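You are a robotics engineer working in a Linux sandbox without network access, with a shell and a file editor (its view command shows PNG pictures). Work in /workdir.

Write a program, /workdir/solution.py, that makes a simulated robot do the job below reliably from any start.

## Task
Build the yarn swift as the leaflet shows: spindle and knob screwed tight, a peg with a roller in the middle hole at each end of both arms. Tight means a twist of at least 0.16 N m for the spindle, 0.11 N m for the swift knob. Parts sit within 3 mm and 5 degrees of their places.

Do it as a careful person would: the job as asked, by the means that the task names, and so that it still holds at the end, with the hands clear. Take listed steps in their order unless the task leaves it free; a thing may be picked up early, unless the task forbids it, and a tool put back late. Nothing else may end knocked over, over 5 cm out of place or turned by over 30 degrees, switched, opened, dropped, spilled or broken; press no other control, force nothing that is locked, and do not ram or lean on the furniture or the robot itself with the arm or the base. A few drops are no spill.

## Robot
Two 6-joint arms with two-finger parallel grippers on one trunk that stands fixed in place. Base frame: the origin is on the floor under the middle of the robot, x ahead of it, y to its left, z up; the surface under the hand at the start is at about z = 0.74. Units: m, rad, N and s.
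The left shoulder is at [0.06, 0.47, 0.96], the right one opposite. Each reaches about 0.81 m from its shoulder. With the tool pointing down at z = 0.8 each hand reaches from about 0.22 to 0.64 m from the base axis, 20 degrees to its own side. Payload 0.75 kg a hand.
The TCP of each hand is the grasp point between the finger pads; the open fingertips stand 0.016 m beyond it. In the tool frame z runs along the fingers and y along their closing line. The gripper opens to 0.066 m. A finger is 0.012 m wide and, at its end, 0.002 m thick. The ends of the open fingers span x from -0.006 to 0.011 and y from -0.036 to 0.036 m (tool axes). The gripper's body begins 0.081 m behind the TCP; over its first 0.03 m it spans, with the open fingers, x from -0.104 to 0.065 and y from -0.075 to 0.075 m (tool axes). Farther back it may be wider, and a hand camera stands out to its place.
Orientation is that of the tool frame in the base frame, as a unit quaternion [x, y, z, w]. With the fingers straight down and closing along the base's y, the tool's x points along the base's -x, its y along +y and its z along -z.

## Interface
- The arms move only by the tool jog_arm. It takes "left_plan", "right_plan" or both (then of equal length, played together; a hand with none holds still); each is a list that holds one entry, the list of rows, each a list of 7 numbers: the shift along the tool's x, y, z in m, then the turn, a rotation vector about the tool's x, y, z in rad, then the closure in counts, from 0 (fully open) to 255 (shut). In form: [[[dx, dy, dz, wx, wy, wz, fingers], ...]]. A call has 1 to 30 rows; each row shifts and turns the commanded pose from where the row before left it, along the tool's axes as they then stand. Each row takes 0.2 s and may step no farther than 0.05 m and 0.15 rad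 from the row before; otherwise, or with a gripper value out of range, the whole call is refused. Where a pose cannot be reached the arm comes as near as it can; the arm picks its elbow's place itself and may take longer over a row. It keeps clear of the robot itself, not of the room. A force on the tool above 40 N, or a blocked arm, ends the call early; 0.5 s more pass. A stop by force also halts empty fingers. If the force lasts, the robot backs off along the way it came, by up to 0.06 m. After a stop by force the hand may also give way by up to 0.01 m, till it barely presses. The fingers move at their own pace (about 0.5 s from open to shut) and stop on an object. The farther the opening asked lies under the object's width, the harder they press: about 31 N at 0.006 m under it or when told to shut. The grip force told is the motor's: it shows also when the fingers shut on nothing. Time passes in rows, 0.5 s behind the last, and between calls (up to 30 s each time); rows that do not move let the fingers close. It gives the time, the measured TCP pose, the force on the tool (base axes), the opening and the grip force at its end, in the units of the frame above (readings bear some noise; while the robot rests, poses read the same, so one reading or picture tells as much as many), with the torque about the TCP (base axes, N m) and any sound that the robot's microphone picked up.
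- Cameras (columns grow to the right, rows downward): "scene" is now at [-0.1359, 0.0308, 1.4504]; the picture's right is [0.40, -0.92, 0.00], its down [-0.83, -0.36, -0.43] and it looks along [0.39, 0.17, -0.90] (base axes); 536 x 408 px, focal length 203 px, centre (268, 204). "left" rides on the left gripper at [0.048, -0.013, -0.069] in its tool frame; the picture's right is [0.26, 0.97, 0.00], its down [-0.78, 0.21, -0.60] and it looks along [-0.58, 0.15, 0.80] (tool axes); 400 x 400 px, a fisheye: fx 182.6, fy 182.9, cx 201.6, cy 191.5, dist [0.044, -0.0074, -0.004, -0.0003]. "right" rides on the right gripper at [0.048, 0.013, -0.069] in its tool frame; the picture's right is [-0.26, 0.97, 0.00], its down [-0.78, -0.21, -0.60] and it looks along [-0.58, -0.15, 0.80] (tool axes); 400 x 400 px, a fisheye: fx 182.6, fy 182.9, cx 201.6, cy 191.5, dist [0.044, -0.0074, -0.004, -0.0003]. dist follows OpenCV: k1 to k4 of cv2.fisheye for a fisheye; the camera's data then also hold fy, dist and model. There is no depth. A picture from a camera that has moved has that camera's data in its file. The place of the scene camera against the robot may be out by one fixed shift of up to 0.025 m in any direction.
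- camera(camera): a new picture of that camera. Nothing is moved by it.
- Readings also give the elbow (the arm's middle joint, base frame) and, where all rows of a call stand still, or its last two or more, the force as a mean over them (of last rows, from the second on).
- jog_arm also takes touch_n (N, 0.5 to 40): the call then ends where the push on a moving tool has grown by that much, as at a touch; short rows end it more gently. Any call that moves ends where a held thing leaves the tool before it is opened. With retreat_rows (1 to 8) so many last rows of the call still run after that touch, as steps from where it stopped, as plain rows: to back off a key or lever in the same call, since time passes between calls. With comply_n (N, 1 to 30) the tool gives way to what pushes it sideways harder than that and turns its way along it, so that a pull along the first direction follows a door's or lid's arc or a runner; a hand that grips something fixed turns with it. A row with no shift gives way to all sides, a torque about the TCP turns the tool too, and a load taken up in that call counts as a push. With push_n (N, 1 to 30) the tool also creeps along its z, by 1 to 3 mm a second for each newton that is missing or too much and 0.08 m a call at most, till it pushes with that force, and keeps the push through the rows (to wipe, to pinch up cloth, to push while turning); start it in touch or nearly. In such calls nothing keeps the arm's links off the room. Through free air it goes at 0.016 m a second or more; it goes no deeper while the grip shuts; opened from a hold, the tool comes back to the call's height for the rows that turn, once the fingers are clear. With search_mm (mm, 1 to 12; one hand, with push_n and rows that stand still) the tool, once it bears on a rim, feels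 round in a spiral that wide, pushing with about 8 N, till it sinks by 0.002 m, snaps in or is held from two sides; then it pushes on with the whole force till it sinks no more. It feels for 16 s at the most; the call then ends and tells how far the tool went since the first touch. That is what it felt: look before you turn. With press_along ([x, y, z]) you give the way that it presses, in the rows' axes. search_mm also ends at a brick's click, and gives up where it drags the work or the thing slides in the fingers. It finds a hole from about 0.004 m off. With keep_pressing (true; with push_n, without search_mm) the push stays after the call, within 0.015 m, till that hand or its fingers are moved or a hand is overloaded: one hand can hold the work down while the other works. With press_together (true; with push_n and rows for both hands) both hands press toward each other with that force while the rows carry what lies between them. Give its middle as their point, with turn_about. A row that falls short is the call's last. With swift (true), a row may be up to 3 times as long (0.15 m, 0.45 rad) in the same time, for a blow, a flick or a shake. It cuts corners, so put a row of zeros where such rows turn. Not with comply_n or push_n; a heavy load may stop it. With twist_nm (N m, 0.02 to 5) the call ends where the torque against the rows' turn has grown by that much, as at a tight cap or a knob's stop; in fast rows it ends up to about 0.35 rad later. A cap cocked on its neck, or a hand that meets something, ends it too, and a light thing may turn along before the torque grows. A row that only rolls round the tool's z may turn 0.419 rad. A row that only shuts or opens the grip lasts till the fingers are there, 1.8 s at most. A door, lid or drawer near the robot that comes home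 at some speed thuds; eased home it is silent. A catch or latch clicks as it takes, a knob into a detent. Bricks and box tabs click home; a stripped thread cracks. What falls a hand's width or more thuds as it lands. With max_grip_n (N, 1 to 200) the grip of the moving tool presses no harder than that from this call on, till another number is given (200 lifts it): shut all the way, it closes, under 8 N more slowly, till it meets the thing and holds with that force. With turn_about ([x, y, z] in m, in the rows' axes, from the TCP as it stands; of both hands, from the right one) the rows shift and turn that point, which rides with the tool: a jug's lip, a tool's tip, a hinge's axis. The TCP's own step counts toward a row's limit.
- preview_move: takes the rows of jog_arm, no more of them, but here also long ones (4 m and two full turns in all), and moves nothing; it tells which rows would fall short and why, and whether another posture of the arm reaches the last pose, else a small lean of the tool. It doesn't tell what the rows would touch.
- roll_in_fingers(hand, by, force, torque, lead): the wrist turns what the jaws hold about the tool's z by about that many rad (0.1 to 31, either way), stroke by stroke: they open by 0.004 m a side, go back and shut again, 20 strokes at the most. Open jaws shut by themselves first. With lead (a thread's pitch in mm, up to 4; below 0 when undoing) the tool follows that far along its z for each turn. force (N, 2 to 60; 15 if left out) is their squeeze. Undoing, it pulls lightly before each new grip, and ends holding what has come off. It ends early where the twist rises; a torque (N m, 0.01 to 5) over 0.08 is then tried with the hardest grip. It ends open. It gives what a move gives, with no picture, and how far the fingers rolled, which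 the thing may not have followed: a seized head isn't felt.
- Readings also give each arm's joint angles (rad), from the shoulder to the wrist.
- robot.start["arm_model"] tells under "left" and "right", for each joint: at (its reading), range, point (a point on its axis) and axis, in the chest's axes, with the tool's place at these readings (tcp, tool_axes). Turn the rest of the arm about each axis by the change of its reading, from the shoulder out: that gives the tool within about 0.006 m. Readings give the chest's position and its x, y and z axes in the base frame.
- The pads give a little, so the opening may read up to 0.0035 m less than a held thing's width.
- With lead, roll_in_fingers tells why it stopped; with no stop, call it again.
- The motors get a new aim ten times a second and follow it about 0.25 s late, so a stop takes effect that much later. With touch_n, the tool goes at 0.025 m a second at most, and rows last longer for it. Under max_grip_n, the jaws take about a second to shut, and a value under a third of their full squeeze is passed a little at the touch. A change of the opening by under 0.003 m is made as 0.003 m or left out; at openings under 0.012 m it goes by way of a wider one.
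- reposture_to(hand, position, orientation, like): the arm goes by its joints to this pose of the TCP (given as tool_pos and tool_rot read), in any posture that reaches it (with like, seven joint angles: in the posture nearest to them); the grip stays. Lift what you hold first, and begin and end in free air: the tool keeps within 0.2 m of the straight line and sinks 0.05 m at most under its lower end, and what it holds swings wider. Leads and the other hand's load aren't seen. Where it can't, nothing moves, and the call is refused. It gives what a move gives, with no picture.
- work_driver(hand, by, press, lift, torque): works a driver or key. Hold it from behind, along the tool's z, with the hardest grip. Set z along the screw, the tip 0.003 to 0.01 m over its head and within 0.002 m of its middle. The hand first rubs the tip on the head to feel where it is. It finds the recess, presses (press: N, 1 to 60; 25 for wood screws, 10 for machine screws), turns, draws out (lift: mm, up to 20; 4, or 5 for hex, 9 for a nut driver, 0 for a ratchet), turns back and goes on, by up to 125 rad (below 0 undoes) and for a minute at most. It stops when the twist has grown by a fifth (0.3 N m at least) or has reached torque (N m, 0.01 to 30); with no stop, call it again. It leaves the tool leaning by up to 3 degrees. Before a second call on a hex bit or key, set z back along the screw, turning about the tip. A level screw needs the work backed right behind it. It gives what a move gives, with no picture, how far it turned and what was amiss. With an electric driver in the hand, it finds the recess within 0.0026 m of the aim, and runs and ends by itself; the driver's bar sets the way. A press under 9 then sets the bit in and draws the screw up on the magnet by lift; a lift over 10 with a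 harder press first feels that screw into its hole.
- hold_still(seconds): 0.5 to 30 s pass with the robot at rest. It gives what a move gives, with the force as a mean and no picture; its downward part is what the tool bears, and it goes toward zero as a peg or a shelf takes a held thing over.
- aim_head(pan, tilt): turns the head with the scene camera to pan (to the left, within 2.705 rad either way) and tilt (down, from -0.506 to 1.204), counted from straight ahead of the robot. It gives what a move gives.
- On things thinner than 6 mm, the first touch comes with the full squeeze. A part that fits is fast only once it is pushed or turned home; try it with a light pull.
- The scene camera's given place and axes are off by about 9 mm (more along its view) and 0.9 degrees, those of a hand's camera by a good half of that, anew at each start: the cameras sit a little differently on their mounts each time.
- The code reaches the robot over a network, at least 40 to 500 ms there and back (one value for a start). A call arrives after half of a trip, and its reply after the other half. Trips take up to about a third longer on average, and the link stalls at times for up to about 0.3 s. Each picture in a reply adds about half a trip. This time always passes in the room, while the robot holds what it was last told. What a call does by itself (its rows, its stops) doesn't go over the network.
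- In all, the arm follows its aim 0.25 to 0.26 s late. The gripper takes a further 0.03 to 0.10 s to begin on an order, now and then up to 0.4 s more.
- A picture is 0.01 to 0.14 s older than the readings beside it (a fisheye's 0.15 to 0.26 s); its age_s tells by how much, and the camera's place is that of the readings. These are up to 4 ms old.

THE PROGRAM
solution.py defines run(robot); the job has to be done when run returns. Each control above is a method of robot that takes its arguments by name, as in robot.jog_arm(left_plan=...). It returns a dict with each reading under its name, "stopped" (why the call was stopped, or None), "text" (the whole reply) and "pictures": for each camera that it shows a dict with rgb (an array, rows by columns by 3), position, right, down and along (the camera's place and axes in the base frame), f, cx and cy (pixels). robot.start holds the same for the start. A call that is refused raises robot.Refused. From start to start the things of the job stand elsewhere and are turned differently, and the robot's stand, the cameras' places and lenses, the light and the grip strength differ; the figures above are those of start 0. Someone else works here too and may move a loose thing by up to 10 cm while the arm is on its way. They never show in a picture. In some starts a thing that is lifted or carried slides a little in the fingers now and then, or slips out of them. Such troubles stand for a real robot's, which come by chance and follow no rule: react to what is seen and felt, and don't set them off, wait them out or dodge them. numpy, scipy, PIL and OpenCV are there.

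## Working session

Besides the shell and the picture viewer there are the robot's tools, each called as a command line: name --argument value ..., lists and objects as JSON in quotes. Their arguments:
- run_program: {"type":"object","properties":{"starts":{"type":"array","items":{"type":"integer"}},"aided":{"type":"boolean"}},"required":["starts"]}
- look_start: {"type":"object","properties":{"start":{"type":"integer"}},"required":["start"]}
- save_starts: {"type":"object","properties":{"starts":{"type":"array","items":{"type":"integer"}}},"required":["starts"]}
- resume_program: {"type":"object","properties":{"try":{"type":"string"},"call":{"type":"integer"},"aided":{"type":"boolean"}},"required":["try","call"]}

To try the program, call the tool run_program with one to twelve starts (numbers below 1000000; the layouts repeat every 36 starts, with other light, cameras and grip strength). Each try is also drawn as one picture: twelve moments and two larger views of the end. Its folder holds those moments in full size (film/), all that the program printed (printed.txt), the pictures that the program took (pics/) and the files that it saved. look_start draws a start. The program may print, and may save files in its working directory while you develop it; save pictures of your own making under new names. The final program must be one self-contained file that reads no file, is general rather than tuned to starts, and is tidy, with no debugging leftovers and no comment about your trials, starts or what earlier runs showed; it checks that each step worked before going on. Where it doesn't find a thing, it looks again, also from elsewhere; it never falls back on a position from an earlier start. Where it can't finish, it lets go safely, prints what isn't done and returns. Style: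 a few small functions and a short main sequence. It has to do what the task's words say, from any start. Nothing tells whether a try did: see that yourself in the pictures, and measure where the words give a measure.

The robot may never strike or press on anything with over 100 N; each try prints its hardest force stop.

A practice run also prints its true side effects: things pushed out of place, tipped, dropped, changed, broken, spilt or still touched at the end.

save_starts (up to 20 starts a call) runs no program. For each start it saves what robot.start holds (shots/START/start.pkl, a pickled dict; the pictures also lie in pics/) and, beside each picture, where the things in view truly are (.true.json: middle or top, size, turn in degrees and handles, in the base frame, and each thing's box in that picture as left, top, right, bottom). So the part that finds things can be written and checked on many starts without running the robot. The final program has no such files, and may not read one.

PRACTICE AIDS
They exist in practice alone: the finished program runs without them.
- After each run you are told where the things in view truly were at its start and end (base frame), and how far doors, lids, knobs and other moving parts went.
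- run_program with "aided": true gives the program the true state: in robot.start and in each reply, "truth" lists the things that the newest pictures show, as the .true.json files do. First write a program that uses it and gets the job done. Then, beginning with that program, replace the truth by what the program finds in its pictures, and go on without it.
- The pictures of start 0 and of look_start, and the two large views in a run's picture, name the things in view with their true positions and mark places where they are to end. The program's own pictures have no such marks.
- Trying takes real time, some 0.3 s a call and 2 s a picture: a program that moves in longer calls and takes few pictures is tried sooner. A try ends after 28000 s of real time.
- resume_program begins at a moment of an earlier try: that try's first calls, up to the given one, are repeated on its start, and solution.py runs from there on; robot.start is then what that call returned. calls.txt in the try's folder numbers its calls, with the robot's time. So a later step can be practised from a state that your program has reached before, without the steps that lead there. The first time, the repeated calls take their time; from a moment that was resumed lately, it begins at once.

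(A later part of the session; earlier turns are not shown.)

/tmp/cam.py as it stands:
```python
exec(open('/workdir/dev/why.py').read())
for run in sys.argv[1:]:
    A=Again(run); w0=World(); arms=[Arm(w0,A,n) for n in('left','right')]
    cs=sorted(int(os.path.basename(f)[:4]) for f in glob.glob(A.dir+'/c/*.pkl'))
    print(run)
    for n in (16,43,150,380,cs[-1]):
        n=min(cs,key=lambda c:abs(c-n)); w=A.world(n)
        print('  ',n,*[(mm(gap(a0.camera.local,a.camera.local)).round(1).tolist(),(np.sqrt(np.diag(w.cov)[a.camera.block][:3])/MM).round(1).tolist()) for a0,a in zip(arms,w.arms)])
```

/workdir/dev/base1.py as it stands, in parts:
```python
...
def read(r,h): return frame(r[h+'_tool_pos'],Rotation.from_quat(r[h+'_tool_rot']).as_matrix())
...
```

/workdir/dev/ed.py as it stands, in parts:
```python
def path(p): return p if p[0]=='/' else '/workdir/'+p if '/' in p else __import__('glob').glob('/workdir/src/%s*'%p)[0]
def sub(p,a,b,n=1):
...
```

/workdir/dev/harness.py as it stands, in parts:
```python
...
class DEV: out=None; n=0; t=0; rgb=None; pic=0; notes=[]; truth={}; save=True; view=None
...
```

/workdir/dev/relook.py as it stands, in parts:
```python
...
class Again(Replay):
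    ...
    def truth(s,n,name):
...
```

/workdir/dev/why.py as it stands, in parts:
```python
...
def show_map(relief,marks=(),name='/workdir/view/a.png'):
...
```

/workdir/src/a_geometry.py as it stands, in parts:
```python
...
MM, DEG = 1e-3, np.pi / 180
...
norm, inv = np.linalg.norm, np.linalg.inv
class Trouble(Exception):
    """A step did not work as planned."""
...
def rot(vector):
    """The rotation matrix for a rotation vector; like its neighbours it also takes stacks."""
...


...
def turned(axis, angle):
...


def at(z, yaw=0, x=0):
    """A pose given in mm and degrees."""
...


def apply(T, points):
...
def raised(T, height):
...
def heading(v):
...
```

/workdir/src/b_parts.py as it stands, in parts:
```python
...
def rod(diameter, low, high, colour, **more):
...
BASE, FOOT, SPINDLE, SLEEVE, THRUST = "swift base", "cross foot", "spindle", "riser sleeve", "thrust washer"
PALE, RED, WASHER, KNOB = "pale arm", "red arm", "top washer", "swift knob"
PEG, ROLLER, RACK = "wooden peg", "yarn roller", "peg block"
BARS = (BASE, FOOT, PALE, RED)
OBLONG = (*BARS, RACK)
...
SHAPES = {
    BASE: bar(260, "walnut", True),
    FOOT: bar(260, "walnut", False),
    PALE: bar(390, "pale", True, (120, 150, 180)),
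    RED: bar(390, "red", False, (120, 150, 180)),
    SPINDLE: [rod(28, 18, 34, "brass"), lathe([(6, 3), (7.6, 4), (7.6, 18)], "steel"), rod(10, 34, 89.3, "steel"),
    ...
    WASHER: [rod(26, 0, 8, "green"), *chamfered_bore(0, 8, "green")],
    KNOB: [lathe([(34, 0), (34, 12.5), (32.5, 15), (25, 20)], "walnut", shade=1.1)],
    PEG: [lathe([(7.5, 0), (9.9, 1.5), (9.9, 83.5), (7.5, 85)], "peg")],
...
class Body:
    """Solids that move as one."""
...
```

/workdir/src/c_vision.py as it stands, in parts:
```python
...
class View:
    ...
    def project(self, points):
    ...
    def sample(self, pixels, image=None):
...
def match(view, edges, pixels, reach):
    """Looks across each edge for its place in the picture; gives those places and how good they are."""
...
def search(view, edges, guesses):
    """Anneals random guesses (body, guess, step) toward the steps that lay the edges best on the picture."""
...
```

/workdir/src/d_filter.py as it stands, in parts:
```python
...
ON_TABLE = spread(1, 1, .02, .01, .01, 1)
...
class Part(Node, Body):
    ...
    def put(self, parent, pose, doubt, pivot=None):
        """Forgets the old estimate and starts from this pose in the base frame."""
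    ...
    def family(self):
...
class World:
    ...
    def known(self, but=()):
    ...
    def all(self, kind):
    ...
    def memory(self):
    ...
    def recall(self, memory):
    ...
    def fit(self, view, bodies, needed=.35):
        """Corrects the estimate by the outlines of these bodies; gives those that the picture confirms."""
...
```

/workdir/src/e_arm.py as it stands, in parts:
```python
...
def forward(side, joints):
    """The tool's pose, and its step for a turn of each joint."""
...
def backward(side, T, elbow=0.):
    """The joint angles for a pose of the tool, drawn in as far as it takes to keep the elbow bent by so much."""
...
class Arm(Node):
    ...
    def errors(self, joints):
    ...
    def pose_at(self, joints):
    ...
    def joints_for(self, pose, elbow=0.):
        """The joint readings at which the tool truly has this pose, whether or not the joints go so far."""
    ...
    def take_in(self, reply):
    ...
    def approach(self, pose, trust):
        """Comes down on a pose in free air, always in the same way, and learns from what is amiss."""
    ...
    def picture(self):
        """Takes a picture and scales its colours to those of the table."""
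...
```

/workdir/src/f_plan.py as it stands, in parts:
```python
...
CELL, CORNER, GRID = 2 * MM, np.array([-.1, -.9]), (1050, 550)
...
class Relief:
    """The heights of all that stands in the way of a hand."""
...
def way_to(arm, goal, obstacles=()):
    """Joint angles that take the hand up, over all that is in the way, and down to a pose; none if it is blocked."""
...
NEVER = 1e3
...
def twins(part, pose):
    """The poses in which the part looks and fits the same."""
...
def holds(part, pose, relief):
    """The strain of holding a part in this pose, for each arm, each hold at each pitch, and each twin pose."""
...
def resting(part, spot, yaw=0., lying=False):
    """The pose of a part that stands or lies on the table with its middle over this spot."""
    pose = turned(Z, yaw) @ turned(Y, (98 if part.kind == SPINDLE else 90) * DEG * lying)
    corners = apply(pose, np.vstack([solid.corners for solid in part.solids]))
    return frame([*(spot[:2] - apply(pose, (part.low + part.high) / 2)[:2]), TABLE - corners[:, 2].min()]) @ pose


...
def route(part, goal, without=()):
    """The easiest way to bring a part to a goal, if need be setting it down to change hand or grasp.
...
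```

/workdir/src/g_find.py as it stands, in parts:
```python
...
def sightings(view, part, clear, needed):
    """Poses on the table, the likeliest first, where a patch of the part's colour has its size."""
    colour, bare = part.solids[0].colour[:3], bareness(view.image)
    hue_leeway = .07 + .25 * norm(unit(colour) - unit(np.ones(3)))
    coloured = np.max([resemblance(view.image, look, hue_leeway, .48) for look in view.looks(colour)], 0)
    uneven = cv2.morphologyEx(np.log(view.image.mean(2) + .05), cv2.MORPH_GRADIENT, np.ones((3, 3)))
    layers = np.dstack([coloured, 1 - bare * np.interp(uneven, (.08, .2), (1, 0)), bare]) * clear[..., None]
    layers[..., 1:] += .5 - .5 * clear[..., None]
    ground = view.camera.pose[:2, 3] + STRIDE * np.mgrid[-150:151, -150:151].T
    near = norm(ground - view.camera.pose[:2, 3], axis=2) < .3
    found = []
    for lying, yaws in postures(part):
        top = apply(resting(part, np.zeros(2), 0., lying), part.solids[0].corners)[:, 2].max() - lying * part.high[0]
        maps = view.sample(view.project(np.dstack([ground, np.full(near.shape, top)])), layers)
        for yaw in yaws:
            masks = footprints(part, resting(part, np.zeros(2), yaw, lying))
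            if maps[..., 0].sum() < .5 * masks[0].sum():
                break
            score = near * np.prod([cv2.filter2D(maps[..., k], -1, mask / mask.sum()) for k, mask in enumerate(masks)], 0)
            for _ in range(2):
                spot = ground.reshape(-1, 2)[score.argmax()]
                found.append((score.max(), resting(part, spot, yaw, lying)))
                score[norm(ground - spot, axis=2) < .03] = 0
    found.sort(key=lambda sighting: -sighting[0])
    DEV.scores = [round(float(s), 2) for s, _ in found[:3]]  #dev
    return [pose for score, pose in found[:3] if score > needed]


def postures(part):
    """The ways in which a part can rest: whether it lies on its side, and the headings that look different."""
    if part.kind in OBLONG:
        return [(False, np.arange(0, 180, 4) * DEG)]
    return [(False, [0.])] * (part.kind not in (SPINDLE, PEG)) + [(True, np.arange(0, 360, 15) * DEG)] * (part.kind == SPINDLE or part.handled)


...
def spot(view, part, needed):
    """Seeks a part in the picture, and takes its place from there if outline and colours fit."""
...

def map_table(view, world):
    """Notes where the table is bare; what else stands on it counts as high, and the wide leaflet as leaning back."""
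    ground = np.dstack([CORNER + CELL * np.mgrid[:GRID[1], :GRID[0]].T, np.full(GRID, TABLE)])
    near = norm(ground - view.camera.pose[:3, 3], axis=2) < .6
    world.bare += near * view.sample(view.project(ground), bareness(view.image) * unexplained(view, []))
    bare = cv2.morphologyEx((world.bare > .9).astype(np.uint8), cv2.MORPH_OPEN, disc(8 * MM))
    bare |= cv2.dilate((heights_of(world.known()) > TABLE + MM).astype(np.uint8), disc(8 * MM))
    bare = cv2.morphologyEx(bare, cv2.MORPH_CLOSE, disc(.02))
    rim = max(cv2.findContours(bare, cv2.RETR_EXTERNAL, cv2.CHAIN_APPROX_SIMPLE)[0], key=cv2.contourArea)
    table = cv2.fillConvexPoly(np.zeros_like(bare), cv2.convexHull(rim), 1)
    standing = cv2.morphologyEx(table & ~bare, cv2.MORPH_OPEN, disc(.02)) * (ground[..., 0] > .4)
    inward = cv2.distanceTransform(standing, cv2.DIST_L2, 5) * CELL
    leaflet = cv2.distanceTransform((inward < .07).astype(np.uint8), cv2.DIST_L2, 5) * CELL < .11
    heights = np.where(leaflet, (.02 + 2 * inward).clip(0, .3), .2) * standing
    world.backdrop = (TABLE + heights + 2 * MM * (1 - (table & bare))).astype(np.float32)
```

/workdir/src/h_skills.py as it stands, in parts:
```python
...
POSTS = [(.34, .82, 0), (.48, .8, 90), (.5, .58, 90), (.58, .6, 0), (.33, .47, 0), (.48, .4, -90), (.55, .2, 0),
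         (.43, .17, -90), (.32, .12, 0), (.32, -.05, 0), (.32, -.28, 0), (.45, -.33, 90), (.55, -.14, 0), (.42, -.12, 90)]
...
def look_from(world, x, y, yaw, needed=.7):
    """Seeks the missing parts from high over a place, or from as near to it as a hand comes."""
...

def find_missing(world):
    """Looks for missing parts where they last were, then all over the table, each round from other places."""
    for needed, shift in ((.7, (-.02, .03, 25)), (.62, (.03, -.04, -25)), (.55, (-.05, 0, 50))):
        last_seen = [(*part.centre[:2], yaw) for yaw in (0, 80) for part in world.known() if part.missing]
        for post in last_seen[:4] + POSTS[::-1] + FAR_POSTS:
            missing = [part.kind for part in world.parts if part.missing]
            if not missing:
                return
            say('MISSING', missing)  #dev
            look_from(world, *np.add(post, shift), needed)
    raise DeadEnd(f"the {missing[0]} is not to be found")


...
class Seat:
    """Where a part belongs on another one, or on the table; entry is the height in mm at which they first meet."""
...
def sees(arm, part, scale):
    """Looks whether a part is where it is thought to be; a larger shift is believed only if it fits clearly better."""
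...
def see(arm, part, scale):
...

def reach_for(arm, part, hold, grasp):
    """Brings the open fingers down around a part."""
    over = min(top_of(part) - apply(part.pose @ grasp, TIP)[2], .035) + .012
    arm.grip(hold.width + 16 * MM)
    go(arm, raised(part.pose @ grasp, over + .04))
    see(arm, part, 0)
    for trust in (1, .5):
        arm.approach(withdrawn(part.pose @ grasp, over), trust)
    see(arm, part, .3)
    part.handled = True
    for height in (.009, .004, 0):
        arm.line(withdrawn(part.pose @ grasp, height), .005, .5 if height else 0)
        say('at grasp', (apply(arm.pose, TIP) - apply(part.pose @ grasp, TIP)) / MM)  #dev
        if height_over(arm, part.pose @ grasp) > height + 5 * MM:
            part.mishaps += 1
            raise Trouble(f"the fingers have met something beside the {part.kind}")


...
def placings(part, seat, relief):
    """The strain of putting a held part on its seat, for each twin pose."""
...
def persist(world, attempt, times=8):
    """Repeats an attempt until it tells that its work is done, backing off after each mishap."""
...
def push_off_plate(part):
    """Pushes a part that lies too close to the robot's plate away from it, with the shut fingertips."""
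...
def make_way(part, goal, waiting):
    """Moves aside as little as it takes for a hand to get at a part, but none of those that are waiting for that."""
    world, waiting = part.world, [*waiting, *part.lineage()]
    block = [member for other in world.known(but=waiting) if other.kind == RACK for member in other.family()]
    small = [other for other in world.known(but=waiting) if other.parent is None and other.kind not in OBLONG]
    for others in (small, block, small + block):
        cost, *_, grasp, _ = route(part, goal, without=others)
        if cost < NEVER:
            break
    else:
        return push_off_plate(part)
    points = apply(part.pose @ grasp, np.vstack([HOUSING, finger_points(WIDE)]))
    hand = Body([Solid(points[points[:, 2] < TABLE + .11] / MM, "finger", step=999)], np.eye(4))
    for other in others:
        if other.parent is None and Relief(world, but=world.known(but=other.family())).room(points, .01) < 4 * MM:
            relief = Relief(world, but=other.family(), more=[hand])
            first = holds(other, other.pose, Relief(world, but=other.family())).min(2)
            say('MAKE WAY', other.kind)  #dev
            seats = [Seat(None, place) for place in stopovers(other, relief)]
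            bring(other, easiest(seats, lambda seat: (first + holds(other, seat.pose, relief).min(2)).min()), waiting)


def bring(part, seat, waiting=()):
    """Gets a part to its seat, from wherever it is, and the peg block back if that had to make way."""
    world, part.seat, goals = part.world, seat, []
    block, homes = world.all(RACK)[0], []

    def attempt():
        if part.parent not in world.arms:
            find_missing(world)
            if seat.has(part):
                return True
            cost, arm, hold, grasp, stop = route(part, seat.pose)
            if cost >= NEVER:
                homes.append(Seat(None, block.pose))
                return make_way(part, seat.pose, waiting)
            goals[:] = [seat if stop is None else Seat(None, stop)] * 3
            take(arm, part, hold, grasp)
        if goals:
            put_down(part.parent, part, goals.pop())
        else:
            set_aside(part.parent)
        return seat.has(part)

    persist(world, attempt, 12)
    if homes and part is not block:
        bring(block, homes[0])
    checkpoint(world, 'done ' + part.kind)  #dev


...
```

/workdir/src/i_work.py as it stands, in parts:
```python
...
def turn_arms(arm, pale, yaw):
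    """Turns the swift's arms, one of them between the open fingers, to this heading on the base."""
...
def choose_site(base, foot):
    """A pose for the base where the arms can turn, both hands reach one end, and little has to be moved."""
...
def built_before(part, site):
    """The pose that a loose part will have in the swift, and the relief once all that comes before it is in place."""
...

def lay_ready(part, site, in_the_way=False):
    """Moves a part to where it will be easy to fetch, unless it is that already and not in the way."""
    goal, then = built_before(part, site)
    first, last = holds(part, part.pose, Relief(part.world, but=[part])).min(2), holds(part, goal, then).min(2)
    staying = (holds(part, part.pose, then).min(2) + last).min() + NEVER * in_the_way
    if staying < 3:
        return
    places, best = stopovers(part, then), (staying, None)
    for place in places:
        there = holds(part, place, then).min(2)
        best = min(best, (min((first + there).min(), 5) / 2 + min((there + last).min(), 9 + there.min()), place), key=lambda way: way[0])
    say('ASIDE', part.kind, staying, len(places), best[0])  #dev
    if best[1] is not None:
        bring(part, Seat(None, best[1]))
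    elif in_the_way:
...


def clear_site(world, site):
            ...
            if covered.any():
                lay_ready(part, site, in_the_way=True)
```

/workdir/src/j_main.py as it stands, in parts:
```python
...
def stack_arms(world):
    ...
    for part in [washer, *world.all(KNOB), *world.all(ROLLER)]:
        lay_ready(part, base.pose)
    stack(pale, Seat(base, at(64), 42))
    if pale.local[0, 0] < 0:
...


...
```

```bash
cd /workdir && grep -n "^def \|^class " src/c_vision.py; sed -n '/^def entry/,/^def match/p;/^def pierce/,/^def cast/p;/^def cast/,/^def match/p' src/c_vision.py | awk '!s[$0]++ || $0==""' | head -90; sed -n '/^class Part/,$p' src/d_filter.py
```

```text
8:class View:
47:def resemblance(colours, colour, hue_leeway, light_leeway):
54:def bareness(colours):
58:def enter(planes, eye, rays):
67:def cast(view, pixels, bodies):
103:def contours(body, number, eye):
119:def outline(view, bodies, others):
147:def likeness(edges, difference):
156:def match(view, edges, pixels, reach):
169:def search(view, edges, guesses):
189:def slopes(view, edges):
196:def share_found(body, edges, found):
def cast(view, pixels, bodies):
    """What these pixels should show: depth, number of the body (-1: the table) and colour."""
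    eye, rays = view.rays(pixels)
    depth, owner, colour = np.full(len(rays), 9.), np.full(len(rays), -1), np.ones_like(rays)
    shade, beyond_hole = np.ones(len(rays)), np.zeros(len(rays), bool)
    for number, body in enumerate(bodies):
        pose = body.pose
        start, along = (eye - pose[:3, 3]) @ pose[:3, :3], rays @ pose[:3, :3]
        some = np.flatnonzero(enter(body.bounds, start, along)[0])
        for solid in body.solids[::-1]:  # its bores come first, and take their rays from the rest
            if not len(some):
                break
            if isinstance(solid, Bore):
                reach = (solid.ends[:, 2:] - start[2]) / along[some, 2]
                out, hit = norm(start + reach[..., None] * along[some] - solid.ends[:, None], axis=2) < solid.radius + .1 * MM
                hit &= along[some, 2] < 0
                near, up, tested, some = reach[0], np.ones(len(some)), some, some[~hit]
                if solid.through and body.parent is view.camera.parent:
                    beyond_hole[tested], hit = hit & out, hit & ~out
            else:
                hit, near, front = enter(solid.planes, start, along[some])
                up, tested = (solid.planes[:, :3] @ pose[2, :3])[front.argmax(0)].clip(-.4, 1), some
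            hit &= (near < depth[tested]) & (near > 0)
            depth[tested[hit]], owner[tested[hit]], colour[tested[hit]] = near[hit], number, solid.colour[:3]
            shade[tested[hit]] = solid.colour[3] + (1 - solid.colour[3]) * up[hit]
    from_hand = norm(eye + depth[:, None] * rays - view.camera.parent.pose[:3, 3], axis=1)
    shade += (HAND_SHADOW - shade) * np.interp(from_hand, (.018, .06), (.9, 0))
    shade[beyond_hole & (owner >= 0)] *= .45
    return depth, owner, np.minimum(colour * shade[:, None], view.white)


EDGE = np.dtype([("local", float, 3), ("point", float, 3), ("step", float, 3), ("owner", int), ("long", bool),
                 ("shiny", bool), ("pixel", float, 2), ("normal", float, 2), ("mean", float, 3),
                 ("contrast", float, 3), ("weight", float), ("crease", bool), ("sure", bool), ("vague", bool)])


def contours(body, number, eye):
    """The points on a body's rims and creases that face the eye."""
    pose, found = body.pose, []
    for solid in body.solids:
        points, steps, one, other = solid.edges.transpose(1, 0, 2)
        sight = (eye - pose[:3, 3]) @ pose[:3, :3] - points
        sees_one, sees_other = (sight * one).sum(1) > 0, (sight * other).sum(1) > 0
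        keep = (sees_one != sees_other) | sees_one & ((one * other).sum(1) < .8)
        edges = np.zeros(keep.sum(), EDGE)
        edges["local"], edges["long"], edges["crease"] = points[keep], solid.long[keep], (sees_one & sees_other)[keep]
        edges["point"], edges["step"] = apply(pose, points[keep]), steps[keep] @ pose[:3, :3].T
        edges["owner"], edges["shiny"] = number, solid.shiny
        found.append(edges)
    return np.concatenate(found)


def outline(view, bodies, others):
    """The edges of these bodies that the picture should show, with the contrast across each."""
    eye = view.camera.pose[:3, 3]
    edges = np.concatenate([contours(body, number, eye) for number, body in enumerate(bodies)])
    edges["pixel"] = view.project(edges["point"])
    tangent = view.project(edges["point"] + edges["step"]) - edges["pixel"]
    edges["normal"] = unit(tangent[:, ::-1] * [-1, 1])
    spaced = np.diff(np.cumsum(norm(tangent, axis=1).clip(0, 2)) // 2, prepend=0) > 0
    edges = edges[spaced & view.inside(edges["pixel"])]
    across = edges["pixel"] + np.array([0, .9, -.9, 2.3, -2.3])[:, None, None] * edges["normal"]
    free = (cast(view, np.vstack(across[[0, 3, 4]]), view.hands)[1].reshape(3, -1) < 0).all(0)
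    edges, across = edges[free], across[:, free]
    depth, owner, colour = cast(view, np.vstack(across), [*bodies, *others, PLATE])
    colour[owner < 0] = SHADOW
    depth, owner, colour = depth.reshape(5, -1), owner.reshape(5, -1), colour.reshape(5, -1, 3)
    edges["mean"] = colour[1:].mean(0)
    edges["contrast"] = (colour[1::2] - colour[2::2]).mean(0) / edges["mean"] @ TINT
    size = norm(edges["contrast"], axis=1)
    clutter = norm((colour[1:3] - colour[3:]) / edges["mean"] @ TINT, axis=2).sum(0)
    before_table = view.camera.world.table[tuple(cells(view.on_plane(edges["pixel"], TABLE)).T[::-1])]
    edges["vague"] = edges["shiny"] | (owner[3:] < 0).any(0) & ~before_table  # there, any contrast will do
    edges["weight"] = np.where(edges["vague"], .5, (size / .4).clip(0, 1) ** 2 * size / (size + 1.5 * clutter + 1e-6))
    distance = norm(edges["point"] - eye, axis=1)
    edges["sure"] = ~edges["shiny"] | (distance < .16)  # from afar, glints on steel blur its edges
    plain = (depth[0] > distance - .7 * MM) & ~(edges["shiny"] & edges["crease"])
    return edges[plain & (owner[1:3] == edges["owner"]).any(0) & (edges["weight"] > .15)]


def likeness(edges, difference):
    """How strongly, and how well (0 to 1), colour differences across edges agree with those expected."""
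    seen = difference / edges["mean"] @ TINT
    size = np.sqrt(np.einsum("...k,...k", seen, seen)) + 1e-6
    strength = np.where(edges["vague"], size, np.einsum("...k,...k", seen, unit(edges["contrast"])))
    enough = np.where(edges["vague"], .25, .5 * norm(edges["contrast"], axis=1))
    return strength, (strength / enough).clip(0, 1) * (strength / size) ** 2


def match(view, edges, pixels, reach):
class Part(Node, Body):
    """A thing on the table (no parent), in a hand or in the swift."""

    def __init__(self, world, kind):
        Node.__init__(self, world, None, np.eye(4), ON_TABLE)
        Body.__init__(self, SHAPES[kind])
        self.kind, self.known, self.missing, self.loose, self.handled = kind, False, True, False, False
        self.seat, self.shown, self.found, self.votes, self.mishaps = None, 0., 0., 0., 0

    @property
    def centre(self):
        return apply(self.pose, (self.low + self.high) / 2)

    def put(self, parent, pose, doubt, pivot=None):
        """Forgets the old estimate and starts from this pose in the base frame."""
        self.parent, self.local, self.known = parent, inv(parent.pose) @ pose if parent else pose, True
        self.world.cov[self.block] = self.world.cov[:, self.block] = 0
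        self.loosen(doubt, pivot)

    def build_in(self, height):
        """Takes the part to be centred and level on its parent from now on."""
        local = frame(height * Z) @ turned(Z, heading(self.local[:3, 0]))
        self.put(self.parent, self.parent.pose @ local, spread(.2, .2, .1, .1, .1, 1.5))
        self.built_in = True

    def loosen(self, doubt, pivot=None):
        """Allows for a shift of this size, and a turn about the pivot, in the parent's axes."""
        lever = np.eye(6) if pivot is None else about(pivot - self.local[:3, 3])
        self.world.cov[self.block, self.block] += lever * doubt ** 2 @ lever.T
        self.loose = True

    def tie_to(self, camera):
        """Makes a place that was read off a picture share the errors of that camera."""
        lever, sight = inv(about(self.pose[:3, 3])) @ camera.lever(), self.centre - camera.pose[:3, 3]
        lever[:3] -= np.outer(sight / sight[2], lever[2])
        lever[3:5] = 0
        mixing = np.eye(len(self.world.cov))
        mixing[self.block] += lever
        self.world.cov = mixing @ self.world.cov @ mixing.T

    def turn_round(self):
        """Counts a symmetric part's ends the other way round."""
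        self.local = self.local @ turned(Z, np.pi)
        for child in self.world.parts:
            if child.parent is self:
                child.local = turned(Z, np.pi) @ child.local

    def lineage(self):
        """This part and those that carry it, down to the one on the table or in a hand."""
        return [self] + (self.parent.lineage() if isinstance(self.parent, Part) else [])

    def family(self):
        return [self] + [part for child in self.world.parts if child.parent is self for part in child.family()]


class Fixture(Body):
    """Solids that ride on a hand."""

    def __init__(self, arm, solids):
        super().__init__(solids)
        self.parent, self.lever = arm, arm.lever

    @property
    def pose(self):
        return self.parent.pose


class World:
    """All estimated poses and their covariance."""

    def __init__(self):
        self.nodes, self.cov, self.random = [], np.zeros((0, 0)), np.random.default_rng(0)
        self.parts = [Part(self, kind) for kind in [*SHAPES, *[PEG, ROLLER] * 3]]
        self.arms, self.bare, self.backdrop, self.table = [], 0, TABLE, np.ones(GRID, bool)

    def known(self, but=()):
        return [part for part in self.parts if part.known and part not in but]

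    def all(self, kind):
        return [part for part in self.parts if part.kind == kind]

    def memory(self):
        return self.cov.copy(), [vars(node).copy() for node in self.nodes]

    def recall(self, memory):
        self.cov = memory[0].copy()
        for node, state in zip(self.nodes, memory[1]):
            vars(node).update(state)

    def fit(self, view, bodies, needed=.35):
        """Corrects the estimate by the outlines of these bodies; gives those that the picture confirms."""
        before, others = [node.local for node in self.nodes], self.known(but=bodies)
        levers = np.array([body.lever() for body in bodies]) - view.camera.lever()
        change, trusted = np.zeros(len(self.cov)), np.ones(len(bodies), bool)

        def residuals():
            poses = np.array([body.pose for body in bodies])[edges["owner"]]
            edges["point"] = np.einsum("nij,nj->ni", poses[:, :3, :3], edges["local"]) + poses[:, :3, 3]
            pixels, slope = slopes(view, edges)
            return ((places - pixels) * edges["normal"]).sum(1), slope

        def solve(slack):
            miss, slope = residuals()
            weight = good * edges["weight"] * edges["sure"] / (1 + (miss / slack) ** 2) / .8 ** 2
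            information, pull = np.zeros_like(self.cov), np.zeros_like(change)
            for number in np.flatnonzero(trusted):
                own = edges["owner"] == number
                weighed = levers[number].T @ (slope[own].T * weight[own])
                information += weighed @ slope[own] @ levers[number]
                pull += weighed @ miss[own]
            cov = np.linalg.solve(np.eye(len(change)) + self.cov @ information, self.cov)
            change[:] = cov @ (pull + information @ change)
            for node, local in zip(self.nodes, before):
                node.local = node.corrected(local, change[node.block])
            return (cov + cov.T) / 2

        edges = outline(view, bodies, others)
        for body in bodies:
            body.shown = body.found = 0.0
        if len(edges) < 8:
            return []
        values, vectors = np.linalg.eigh(self.cov)
        draws = vectors * np.sqrt(values.clip(0)) @ self.random.standard_normal((len(values), 500))
        start = search(view, edges, 1.3 * (levers @ draws).swapaxes(1, 2))
        for reach in (4, 3, 2):
            if reach < 4 and len(again := outline(view, bodies, others)) >= 8:
                edges, start = again, again["pixel"]
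            places, good = match(view, edges, start, reach)
            solve(99 if reach == 4 else reach / 3)
            solve(reach / 4)
        found = (abs(residuals()[0]) < 1) * (good / .6).clip(0, 1)
        for number, body in enumerate(bodies):
            own = edges["owner"] == number
            body.shown = edges["weight"][own] @ edges["sure"][own]
            body.found = share_found(body, edges[own], found[own])
            trusted[number] = body.shown > 8 and body.found > needed
        self.cov = solve(.5)
        note(view, edges, found)  #dev
        return list(itertools.compress(bodies, trusted))

    def follow(self, view):
        """Fits the parts that should lie still, then one by one those that may have moved."""
        groups = {None: []}
        for part in sorted(self.known(), key=lambda part: len(part.lineage())):
            groups.setdefault(next((other for other in part.lineage() if other.loose), None), []).append(part)
        seen = [part for group in groups.values() if group for part in self.fit(view, group)]
        for part in seen:
            part.loosen(.08 * ON_TABLE)
            part.loose = part.missing = False
        for part in self.known(but=seen):
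            plain = part.shown > 25 and norm(gap(view.camera.pose, part.pose)[:2]) < .25
            vouched = part.kind != RACK and any(member.found > .5 for member in part.family())
            part.missing |= plain and part.found < .25 and part.parent is None and not vouched
        return seen
```

```bash
cd /workdir && cp -r src old/ctx11 && cat dev/ed.py && cat > /tmp/e.py <<'E'
exec(open('/workdir/dev/ed.py').read())
sub('b_','''(25, 20)], "walnut", shade=1.1)],''','''(25, 20)], "walnut", shade=1.1), rod(8, -.1, 12, "walnut", shade=.3)],''')
sub('f_','''"""The pose of a part that stands or lies on the table with its middle over this spot."""''','''"""The pose of a part on the table with its middle over this spot; lying counts the quarter turns from upright."""''')
sub('g_','''    found = []
    for lying, yaws in postures(part):
        top = apply(resting(part, np.zeros(2), 0., lying), part.solids[0].corners)[:, 2].max() - lying * part.high[0]
        maps = view.sample(view.project(np.dstack([ground, np.full(near.shape, top)])), layers)
''','''    poses = []
    for lying, yaws in postures(part):
        top = apply(resting(part, np.zeros(2), 0., lying), part.solids[0].corners)[:, 2].max() - lying % 2 * part.high[0]
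        maps, found = view.sample(view.project(np.dstack([ground, np.full(near.shape, top)])), layers), []
''')
sub('g_','''    found.sort(key=lambda sighting: -sighting[0])
    DEV.scores = [round(float(s), 2) for s, _ in found[:3]]  #dev
    return [pose for score, pose in found[:3] if score > needed]
''','''        found.sort(key=lambda sighting: -sighting[0])
        DEV.scores = [round(float(s), 2) for s, _ in found[:3]]  #dev
        poses += [pose for score, pose in found[:3] if score > needed]
    return poses
''')
sub('g_','''    """The ways in which a part can rest: whether it lies on its side, and the headings that look different."""
    if part.kind in OBLONG:
        return [(False, np.arange(0, 180, 4) * DEG)]
    return [(False, [0.])] * (part.kind not in (SPINDLE, PEG)) + [(True, np.arange(0, 360, 15) * DEG)] * (part.kind == SPINDLE or part.handled)
''','''    """The ways in which a part can rest: upright, on its side or upside down, with the headings that look different."""
    if part.kind not in (SPINDLE, PEG):
        yield 0, np.arange(0, 180 if part.kind in OBLONG else 1, 4) * DEG
    if part.kind == SPINDLE or part.handled:
        yield 1, np.arange(0, 360, 15) * DEG
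    if part.kind == KNOB and part.handled:
        yield 2, [0.]
''')
sub('g_','''    inward = cv2.distanceTransform(standing, cv2.DIST_L2, 5) * CELL
    leaflet = cv2.distanceTransform((inward < .07).astype(np.uint8), cv2.DIST_L2, 5) * CELL < .11
    heights = np.where(leaflet, (.02 + 2 * inward).clip(0, .3), .2) * standing
''','''    narrow = cv2.distanceTransform(standing, cv2.DIST_L2, 5) * CELL < .07
    leaflet = (standing > 0) & (cv2.distanceTransform(narrow.astype(np.uint8), cv2.DIST_L2, 5) * CELL < .11)
    heights = .2 * standing
    if leaflet.any():
        depths = ground[leaflet] @ (rot(np.outer(np.arange(-45, 46) * DEG, Z)) @ X).T
        depths -= depths.min(0)
        heights[leaflet] = (.02 + 2.2 * depths[:, depths.mean(0).argmin()]).clip(0, .33)
''')
sub('g_','''and the wide leaflet as leaning back."""''','''and the wide leaflet as a steep ramp."""''')
sub('h_','''def reach_for(arm, part, hold, grasp):''','''def check_posture(arm, part):
    """Tries from close by the other ways in which a part may rest, since from afar a squat one looks alike in all."""
    world, view = arm.world, arm.picture()
    poses = [resting(part, part.centre, yaw, lying) for lying, yaws in postures(part) for yaw in yaws]
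    merit, before = part.found + .05, world.memory()
    best = before
    for pose in poses:
        if pose[:3, 2] @ part.pose[:3, 2] < .9:
            part.put(None, pose, 4 * ON_TABLE, part.centre)
            if world.fit(view, [part], merit):
                merit, best = part.found, world.memory()
            say('POSTURE', pose[2, 2], heading(pose[:3, 2]) / DEG, part.found, merit)  #dev
            world.recall(before)
    if best is not before:
        world.recall(best)
        raise Trouble(f"the {part.kind} lies another way")


def reach_for(arm, part, hold, grasp):''')
sub('h_','''    see(arm, part, 0)
    for trust in (1, .5):
        arm.approach(withdrawn''','''    see(arm, part, 0)
    if part.handled and not part.parent and part.kind not in OBLONG:
        check_posture(arm, part)
    for trust in (1, .5):
        arm.approach(withdrawn''')
E
python3 /tmp/e.py; cat dev/lib.py | head -20; grep -n "^ON_TABLE" src/*.py; cat > /tmp/t.py <<'E'
exec(open('/workdir/dev/why.py').read())
O=[]
def say(*a):
    if a[0]=='POSTURE': O.append((round(a[1]),round(a[2]),round(float(a[3]),2)))
A=Again('052_start2027')
for n in (685,708,774,798,816):
    w=A.world(n-1); arm=w.arms[A.log[n][1]['camera']=='right']; A.i=n-1; part=w.all(KNOB)[0]; part.solids=SHAPES[KNOB]
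    sees(arm,part,0); f=part.found; z=part.pose[2,2]; A.i=n-1; O.clear(); t0=time.time()
    try: check_posture(arm,part)
    except Trouble as e: pass
    print(n,'true tilt',A.truth(n,KNOB)[0]['tilt'],'was %.0f %.2f now %.0f %.2f'%(z,f,part.pose[2,2],part.found),[max([o[2] for o in O if o[0]==k],default=None) for k in (1,0,-1)],round(time.time()-t0,1))
E
python3 /tmp/t.py
```

```text
def path(p): return p if p[0]=='/' else '/workdir/'+p if '/' in p else __import__('glob').glob('/workdir/src/%s*'%p)[0]
def sub(p,a,b,n=1):
    p=path(p); s=open(p).read(); assert s.count(a)==n,(s.count(a),a); open(p,'w').write(s.replace(a,b))
def span(p,a,b,new):
    p=path(p); s=open(p).read(); i=s.index(a); j=s.index(b,i+1) if b else len(s); open(p,'w').write(s[:i]+new+s[j:])
import os; os.environ['OPENBLAS_NUM_THREADS']='1'
import glob,sys
sys.path.insert(0,'/workdir/dev')
from cam import readlog
for f in sorted(glob.glob('/workdir/src/*.py'))+['/workdir/dev/harness.py']: exec(compile(open(f).read(),f,'exec'))
os.path.exists('/workdir/view/a.png') and os.remove('/workdir/view/a.png')
src/d_filter.py:3:ON_TABLE = spread(1, 1, .02, .01, .01, 1)
685 true tilt 0 was -0 0.53 now 1 1.00 [1.0, 0.45, 0.65] 1.3
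708 true tilt 0 was -0 0.54 now 1 1.00 [1.0, 0.37, 0.79] 1.3
774 true tilt 180 was -0 0.66 now -1 0.92 [0.6, 0.66, 0.92] 1.4
798 true tilt 180 was -0 0.45 now -1 0.92 [0.54, 0.57, 0.92] 1.3
816 true tilt 180 was 1 0.82 now 1 0.82 [None, 0.59, 0.85] 1.4
```

```bash
cd /workdir && sed -i 's/rod(8, -.1, 12, "walnut", shade=.3)/rod(10, -.1, 12, "walnut", shade=.35)/' src/b_parts.py && python3 /tmp/t.py; cat > /tmp/t2.py <<'E'
exec(open('/workdir/dev/why.py').read())
import re
O=[]
def say(*a):
    if a[0]=='POSTURE': O.append((round(a[1]),round(a[2]),round(float(a[3]),2)))
for d in sorted(glob.glob('/workdir/runs/049_*')+glob.glob('/workdir/runs/052_*')):
    A=Again(d.split('/')[-1]); out=[]
    for line in open(d+'/log.txt'):
        m=re.match(r'\[\s*(\d+) +\d+\] route (\w+ ?[a-z]*) ',line)
        if not m: continue
        n=int(m[1])+1
        while n<len(A.log) and A.log[n][0]!='camera': n+=1
        if n>=len(A.log) or not os.path.exists(d+'/c/%04d.pkl'%(n-1)): continue
        w=A.world(n-1); arm=w.arms[A.log[n][1]['camera']=='right']; A.i=n-1
        part=min(w.all(m[2].strip()),key=lambda p:norm(p.centre-arm.pose[:3,3])); part.solids=SHAPES[part.kind]
        if not part.handled or part.parent or part.kind in OBLONG: continue
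        if not sees(arm,part,0): continue
        f=part.found; z=part.pose[2,2]; A.i=n-1; O.clear(); ch=''
        try: check_posture(arm,part)
        except Trouble as e: ch='!!!'
        out.append('%s%d %s z%.0f %.2f/%.2f'%(ch,n,part.kind.split()[-1],z,f,max(o[2] for o in O)))
    print(d[-9:],'; '.join(out),flush=True)
E
python3 /tmp/t2.py
```

```text
685 true tilt 0 was 0 0.48 now 1 1.00 [1.0, 0.43, 0.8] 1.2
708 true tilt 0 was -0 0.52 now 1 1.00 [1.0, 0.37, 0.76] 1.2
774 true tilt 180 was -0 0.62 now -1 0.99 [0.61, 0.67, 0.99] 1.2
798 true tilt 180 was -0 0.45 now -1 0.99 [0.54, 0.57, 0.99] 1.3
816 true tilt 180 was 1 0.82 now -1 0.98 [None, 0.55, 0.98] 1.3
_start290 73 spindle z-0 0.79/0.41; 167 spindle z-0 0.72/0.33; 481 washer z1 0.87/0.37; 591 washer z1 0.86/0.44
_start291 142 spindle z-0 0.56/0.48; 387 sleeve z1 0.84/0.48; 444 washer z1 0.99/0.34; 555 washer z1 0.85/0.32
_start293 146 spindle z-0 0.87/0.32; 406 washer z1 0.98/0.32; 544 washer z1 0.89/0.38; 571 knob z1 1.00/0.43; 1250 roller z1 0.82/0.28
_start312 149 spindle z-0 0.79/0.55; 157 spindle z-0 0.68/0.40; 165 spindle z-0 0.83/0.58; 190 spindle z-0 0.76/0.58; 568 washer z1 0.85/0.39; 619 knob z1 1.00/0.44
_start314 346 washer z1 1.00/0.29; 454 washer z1 0.90/0.33; 1113 roller z1 0.77/0.32
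_start315 385 sleeve z1 0.88/0.47; 560 washer z1 0.89/0.34; 592 knob z1 0.92/0.42
_start316 175 spindle z-0 0.85/0.52; 423 sleeve z1 0.86/0.53; 592 washer z1 0.89/0.36; 619 knob z1 1.00/0.73; 1184 roller z1 0.79/0.28; 1258 roller z1 0.79/0.24
_start317 155 spindle z-0 0.83/0.58; 526 washer z1 0.89/0.35; 1016 roller z1 0.82/0.27
start1018 390 washer z1 0.97/0.32; 532 washer z1 0.95/0.37; 559 knob z1 0.98/0.69
start2017 151 spindle z-0 0.84/0.74; 417 sleeve z1 0.88/0.54; 595 washer z1 0.95/0.39; 624 knob z1 0.99/0.49
start2020 151 spindle z-0 0.86/0.57; 389 washer z1 0.97/0.34; 540 washer z1 0.92/0.32; 572 knob z1 1.00/0.80
start2022 189 spindle z-0 0.94/0.60; 211 spindle z-0 0.85/0.66; 402 washer z1 0.99/0.31; 547 washer z1 0.89/0.42; 578 knob z1 0.95/0.37
start2023 536 knob z1 0.99/0.45; 1020 roller z1 0.81/0.31
start2024 !!!173 spindle z-0 0.83/0.97; 450 washer z1 0.89/0.28; 1139 roller z1 0.89/0.28; 1192 roller z1 0.88/0.29
start2025 319 sleeve z1 0.91/0.56; 377 washer z1 0.98/0.32
start2027 491 washer z1 0.93/0.33; 631 washer z1 0.93/0.43; 668 knob z1 1.00/0.61; !!!685 knob z0 0.48/1.00; !!!708 knob z-0 0.52/1.00; !!!774 knob z-0 0.62/0.99; !!!798 knob z-0 0.45/0.99; !!!816 knob z1 0.82/0.98
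```

```bash
cd /workdir && cat > /tmp/e.py <<'E'
exec(open('/workdir/dev/ed.py').read())
sub('g_','''    if part.kind == SPINDLE or part.handled:''','''    if part.kind == SPINDLE or part.handled and part.kind not in OBLONG:''')
sub('h_','''    if part.handled and not part.parent and part.kind not in OBLONG:''','''    if part.kind in (SLEEVE, THRUST, WASHER, KNOB) and part.handled and not part.parent:''')
sub('h_','''        return push_off_plate(part)
''','''        return fetch_from_under_arms(part, goal) or push_off_plate(part)
''')
sub('h_','''    world, part.seat, goals = part.world, seat, []
    block, homes = world.all(RACK)[0], []

    def attempt():
''','''    world, goals = part.world, []
    block, homes = world.all(RACK)[0], []

    def attempt():
        part.seat = seat
''')
sub('h_','''                return make_way(part, seat.pose, waiting)
''','''                make_way(part, seat.pose, waiting)
                return False
''')
sub('i_','''def lay_ready(part, site, in_the_way=False):
    """Moves a part to where it will be easy to fetch, unless it is that already and not in the way."""
    goal, then = built_before(part, site)
''','''def lay_ready(part, goal, then, in_the_way=False):
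    """Moves a part to where it will be easy to fetch in a later relief, unless it is that already and not in the way."""
''')
sub('i_','''                lay_ready(part, site, in_the_way=True)
''','''                lay_ready(part, *built_before(part, site), in_the_way=True)


def fetch_from_under_arms(part, goal):
    """Turns the swift's arms away while a part under them is moved aside; tells if that was possible."""
    world, pale = part.world, part.world.all(PALE)[0]
    if not pale.built_in or part.parent:
        return False
    before, standing, cost = pale.local, [Body(member.solids, member.pose) for member in pale.family()], {}
    for angle in (30, -30, 45, -45, 15, -15):
        pale.local = before @ turned(Z, angle * DEG)
        cost[heading(pale.local[:3, 0])] = holds(part, part.pose, Relief(world, but=[part])).min()
    pale.local, yaw = before, min(cost, key=cost.get)
    say('UNDER ARMS', part.kind, list(cost.values()))  #dev
    if cost[yaw] < NEVER:
        turn_arms(world.arms[0], pale, yaw)
        lay_ready(part, goal, Relief(world, but=[part], more=standing), in_the_way=True)
        turn_arms(world.arms[0], pale, heading(before[:3, 0]))
    return cost[yaw] < NEVER
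''')
sub('j_','''        lay_ready(part, base.pose)
''','''        persist(world, lambda: find_missing(world))
        lay_ready(part, *built_before(part, base.pose))
''')
sub('j_','''        find_missing(world)
        return True
''','''        return find_missing(world)
''')
sub('h_','''            if not missing:
                return
''','''            if not missing:
                return True
''')
E
python3 /tmp/e.py; cat dev/harness.py | sed -n '/^def run/,$p'; ls /tmp/w*.pkl | tr '\n' ' '; ls -d runs/030* | tr '\n' ' '
```

```text
def run(robot):
    robot=Logged(robot); t0=time.time(); DEV.share=1
    if RESUME: world=resume(robot,RESUME)
    else: world=World(); Arm(world,robot,'left'); Arm(world,robot,'right')
    try:
        for step in STEPS[FIRST:LAST]:
            say('STEP',step.__name__,'real %.0f'%(time.time()-t0)); step(world); robot.camera(camera='scene'); checkpoint(world,'after '+step.__name__)
        stand_clear(world); robot.camera(camera='scene'); say('FINISHED','real %.0f'%(time.time()-t0))
    except (Exception,Enough) as e:
        say('FAILED',traceback.format_exc()[-900:] if not isinstance(e,(Trouble,DeadEnd,Enough)) else e); print('FAILED',e)
RESUME,FIRST,LAST=None,0,None
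/tmp/w1018.pkl /tmp/w108.pkl /tmp/w109.pkl /tmp/w110.pkl /tmp/w111.pkl /tmp/w112.pkl /tmp/w113.pkl /tmp/w114.pkl /tmp/w115.pkl /tmp/w116.pkl /tmp/w117.pkl /tmp/w118.pkl /tmp/w119.pkl /tmp/w144.pkl /tmp/w145.pkl /tmp/w146.pkl /tmp/w148.pkl /tmp/w152.pkl /tmp/w156.pkl /tmp/w160.pkl /tmp/w161.pkl /tmp/w165.pkl /tmp/w167.pkl /tmp/w178.pkl /tmp/w214.pkl /tmp/w221.pkl /tmp/w257.pkl runs/030_start108 runs/030_start109 runs/030_start110 runs/030_start111 runs/030_start112 runs/030_start113 runs/030_start114 runs/030_start115 runs/030_start116 runs/030_start117 runs/030_start118 runs/030_start119 
```

```bash
cd /workdir && cat > dev/leaf.py <<'E'
exec(open('/workdir/dev/why.py').read())
import re
src=open('/workdir/src/g_find.py').read(); src=src[src.index('def map_table'):]
exec('\n'.join(l for l in src.replace('map_table(view, world)','remap(world)').split('\n') if 'view.' not in l))
runs={}
for d in sorted(glob.glob('/workdir/runs/*_start*')):
    if os.path.exists(d+'/log.txt') and 'after survey' in open(d+'/log.txt').read() and len(glob.glob(d+'/c/00[0-4]*'))>10: runs[int(d.split('start')[1])%36]=d
print(sorted(runs)); ims=[]
class Stop(Exception): pass
def go(arm,pose):
    G.append(len(way_to(arm,pose))); raise Stop
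for k in sorted(runs):
    d=runs[k]; A=Again(d.split('/')[-1]); G=[]
    ns=[n for n in range(16,60) if A.log[n][0]=='camera' and A.log[n][1]['camera']!='scene'][:14]
    for i in range(1,14):
        if i>=len(ns) or not os.path.exists(d+'/c/%04d.pkl'%(ns[i]-1)): continue
        w=A.world(ns[i]-1); remap(w)
        for a in w.arms: a.take_in(A.log[ns[i-1]-1][2])
        try: look_from(w,*POSTS[i])
        except Stop: pass
    n=int(re.search(r'\[\s*(\d+) +\d+\] CHECKPOINT after survey',open(d+'/log.txt').read())[1]); w=A.world(n); old=w.backdrop; remap(w); new=w.backdrop; out=[]
    for p in w.known():
        c=[]
        for w.backdrop in (old,new): c.append(holds(p,p.pose,Relief(w,but=p.family())).min())
        if abs(c[0]-c[1])>.05: out.append('%s %.1f>%.1f'%(p.kind,*c))
    base,foot=w.all(BASE)+w.all(FOOT); site=choose_site(base,foot); marks=[]; tops=[]
    for kind,local in ((BASE,at(0)),(FOOT,at(0,90)),(PALE,at(64)),(RED,at(64,90))):
        p=w.all(kind)[0]; mem=w.memory(); seat=Seat(None,site@local)
        c,arm,hold,grasp,stop=route(p,seat.pose,without=[q for q in w.known() if q.kind in BARS])
        if stop is not None: out.append('stop '+kind); continue
        arm.reading=forward(arm.side,arm.joints_for(raised(p.pose@grasp,.035)))[0]; arm.joints=backward(arm.side,arm.reading); arm.effect=arm.errors(arm.joints); arm.opening=.028
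        p.parent,p.local=arm,inv(grasp); cost=placings(p,seat,Relief(w,but=[q for q in w.known() if q.kind in BARS]))
        way=way_to(arm,raised(twins(p,seat.pose)[cost.argmin()]@grasp,.077))
        if len(way): P=arm.pose_at(way); marks+=list(np.vstack(apply(P@p.local,np.array([p.low,p.high])))); tops.append('%.2f'%P[:,2,3].max())
        else: out.append('BLOCKED '+kind)
        w.recall(mem)
    print(k,d[-9:],'posts blocked',[i+1 for i,g in enumerate(G) if not g],*tops,out,flush=True)
    im=cv2.resize(show_map(Relief(w),marks),None,fx=.42,fy=.42,interpolation=cv2.INTER_AREA); cv2.putText(im,str(k),(2,14),0,.5,(255,255,255)); ims.append(im)
while len(ims)%5: ims.append(ims[0]*0)
cv2.imwrite('/workdir/view/'+sys.argv[1],np.vstack([np.hstack(ims[i:i+5]) for i in range(0,len(ims),5)]))
E
python3 dev/leaf.py l4.png
```

```text
[0, 1, 2, 3, 4, 5, 6, 7, 8, 9, 10, 11, 12, 13, 14, 15, 16, 17, 18, 19, 20, 21, 22, 23, 24, 25, 26, 27, 28, 29, 30, 31, 32, 33, 34, 35]
0 _start144 posts blocked [] 0.84 0.84 0.90 0.90 ['swift knob 1.2>0.9']
1 start2017 posts blocked [] 0.84 0.84 0.90 0.90 []
2 _start290 posts blocked [] 0.84 0.84 0.90 0.90 []
3 _start291 posts blocked [] 0.89 0.84 0.90 0.90 []
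4 start2020 posts blocked [] 0.84 0.88 0.90 0.90 []
5 _start293 posts blocked [] 0.84 0.84 1.11 0.90 []
6 start2022 posts blocked [] 0.84 0.84 0.92 0.90 []
7 start2023 posts blocked [] 0.84 0.84 0.90 0.90 []
8 start2024 posts blocked [] 0.84 0.86 0.90 0.90 []
9 start2025 posts blocked [] 0.84 0.84 0.90 0.96 ['pale arm 0.0>1000.0']
10 start1018 posts blocked [] 0.84 0.84 0.90 0.90 ['red arm 0.2>0.0']
11 start2027 posts blocked [] 0.84 0.84 0.90 0.90 []
12 _start156 posts blocked [] 0.84 0.84 0.90 0.90 []
13 _start157 posts blocked [] 0.84 0.84 0.90 0.90 []
14 _start158 posts blocked [] 0.84 0.84 0.90 0.90 []
15 start1023 posts blocked [] 0.84 0.84 0.90 0.90 []
16 _start160 posts blocked [] 0.84 0.84 0.90 0.90 []
17 _start161 posts blocked [] 0.84 0.84 0.90 0.90 []
18 _start162 posts blocked [] 0.84 0.84 1.01 0.90 []
19 _start163 posts blocked [] 0.92 0.84 1.00 1.00 []
20 _start164 posts blocked [] 0.84 0.84 0.90 0.90 []
21 _start165 posts blocked [] 0.84 0.84 0.90 0.90 []
22 _start166 posts blocked [] 0.84 0.84 0.92 ['pale arm 0.0>1.2', 'spindle 0.2>0.2', 'BLOCKED pale arm']
23 _start167 posts blocked [] 0.84 0.84 0.90 0.90 []
24 _start312 posts blocked [] 1.02 0.84 0.90 0.90 []
25 start1033 posts blocked [] 0.84 0.84 0.90 0.92 []
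26 _start314 posts blocked [] 0.84 0.84 0.93 0.91 []
27 _start315 posts blocked [] 0.84 0.84 0.90 0.90 []
28 _start316 posts blocked [] 0.84 0.84 0.91 0.92 ['cross foot 0.1>0.1']
29 _start317 posts blocked [] 0.84 0.84 0.90 0.90 []
30 _start174 posts blocked [] 0.84 0.84 0.90 0.90 []
31 _start139 posts blocked [] 0.84 0.84 0.90 0.90 ['cross foot 0.0>0.1']
32 _start140 posts blocked [] 0.84 0.84 0.90 0.90 []
33 _start141 posts blocked [] 0.84 0.84 0.90 0.90 []
34 _start214 posts blocked [] 0.84 0.84 0.90 0.90 []
35 _start143 posts blocked [] 0.84 0.88 0.90 0.90 []
```

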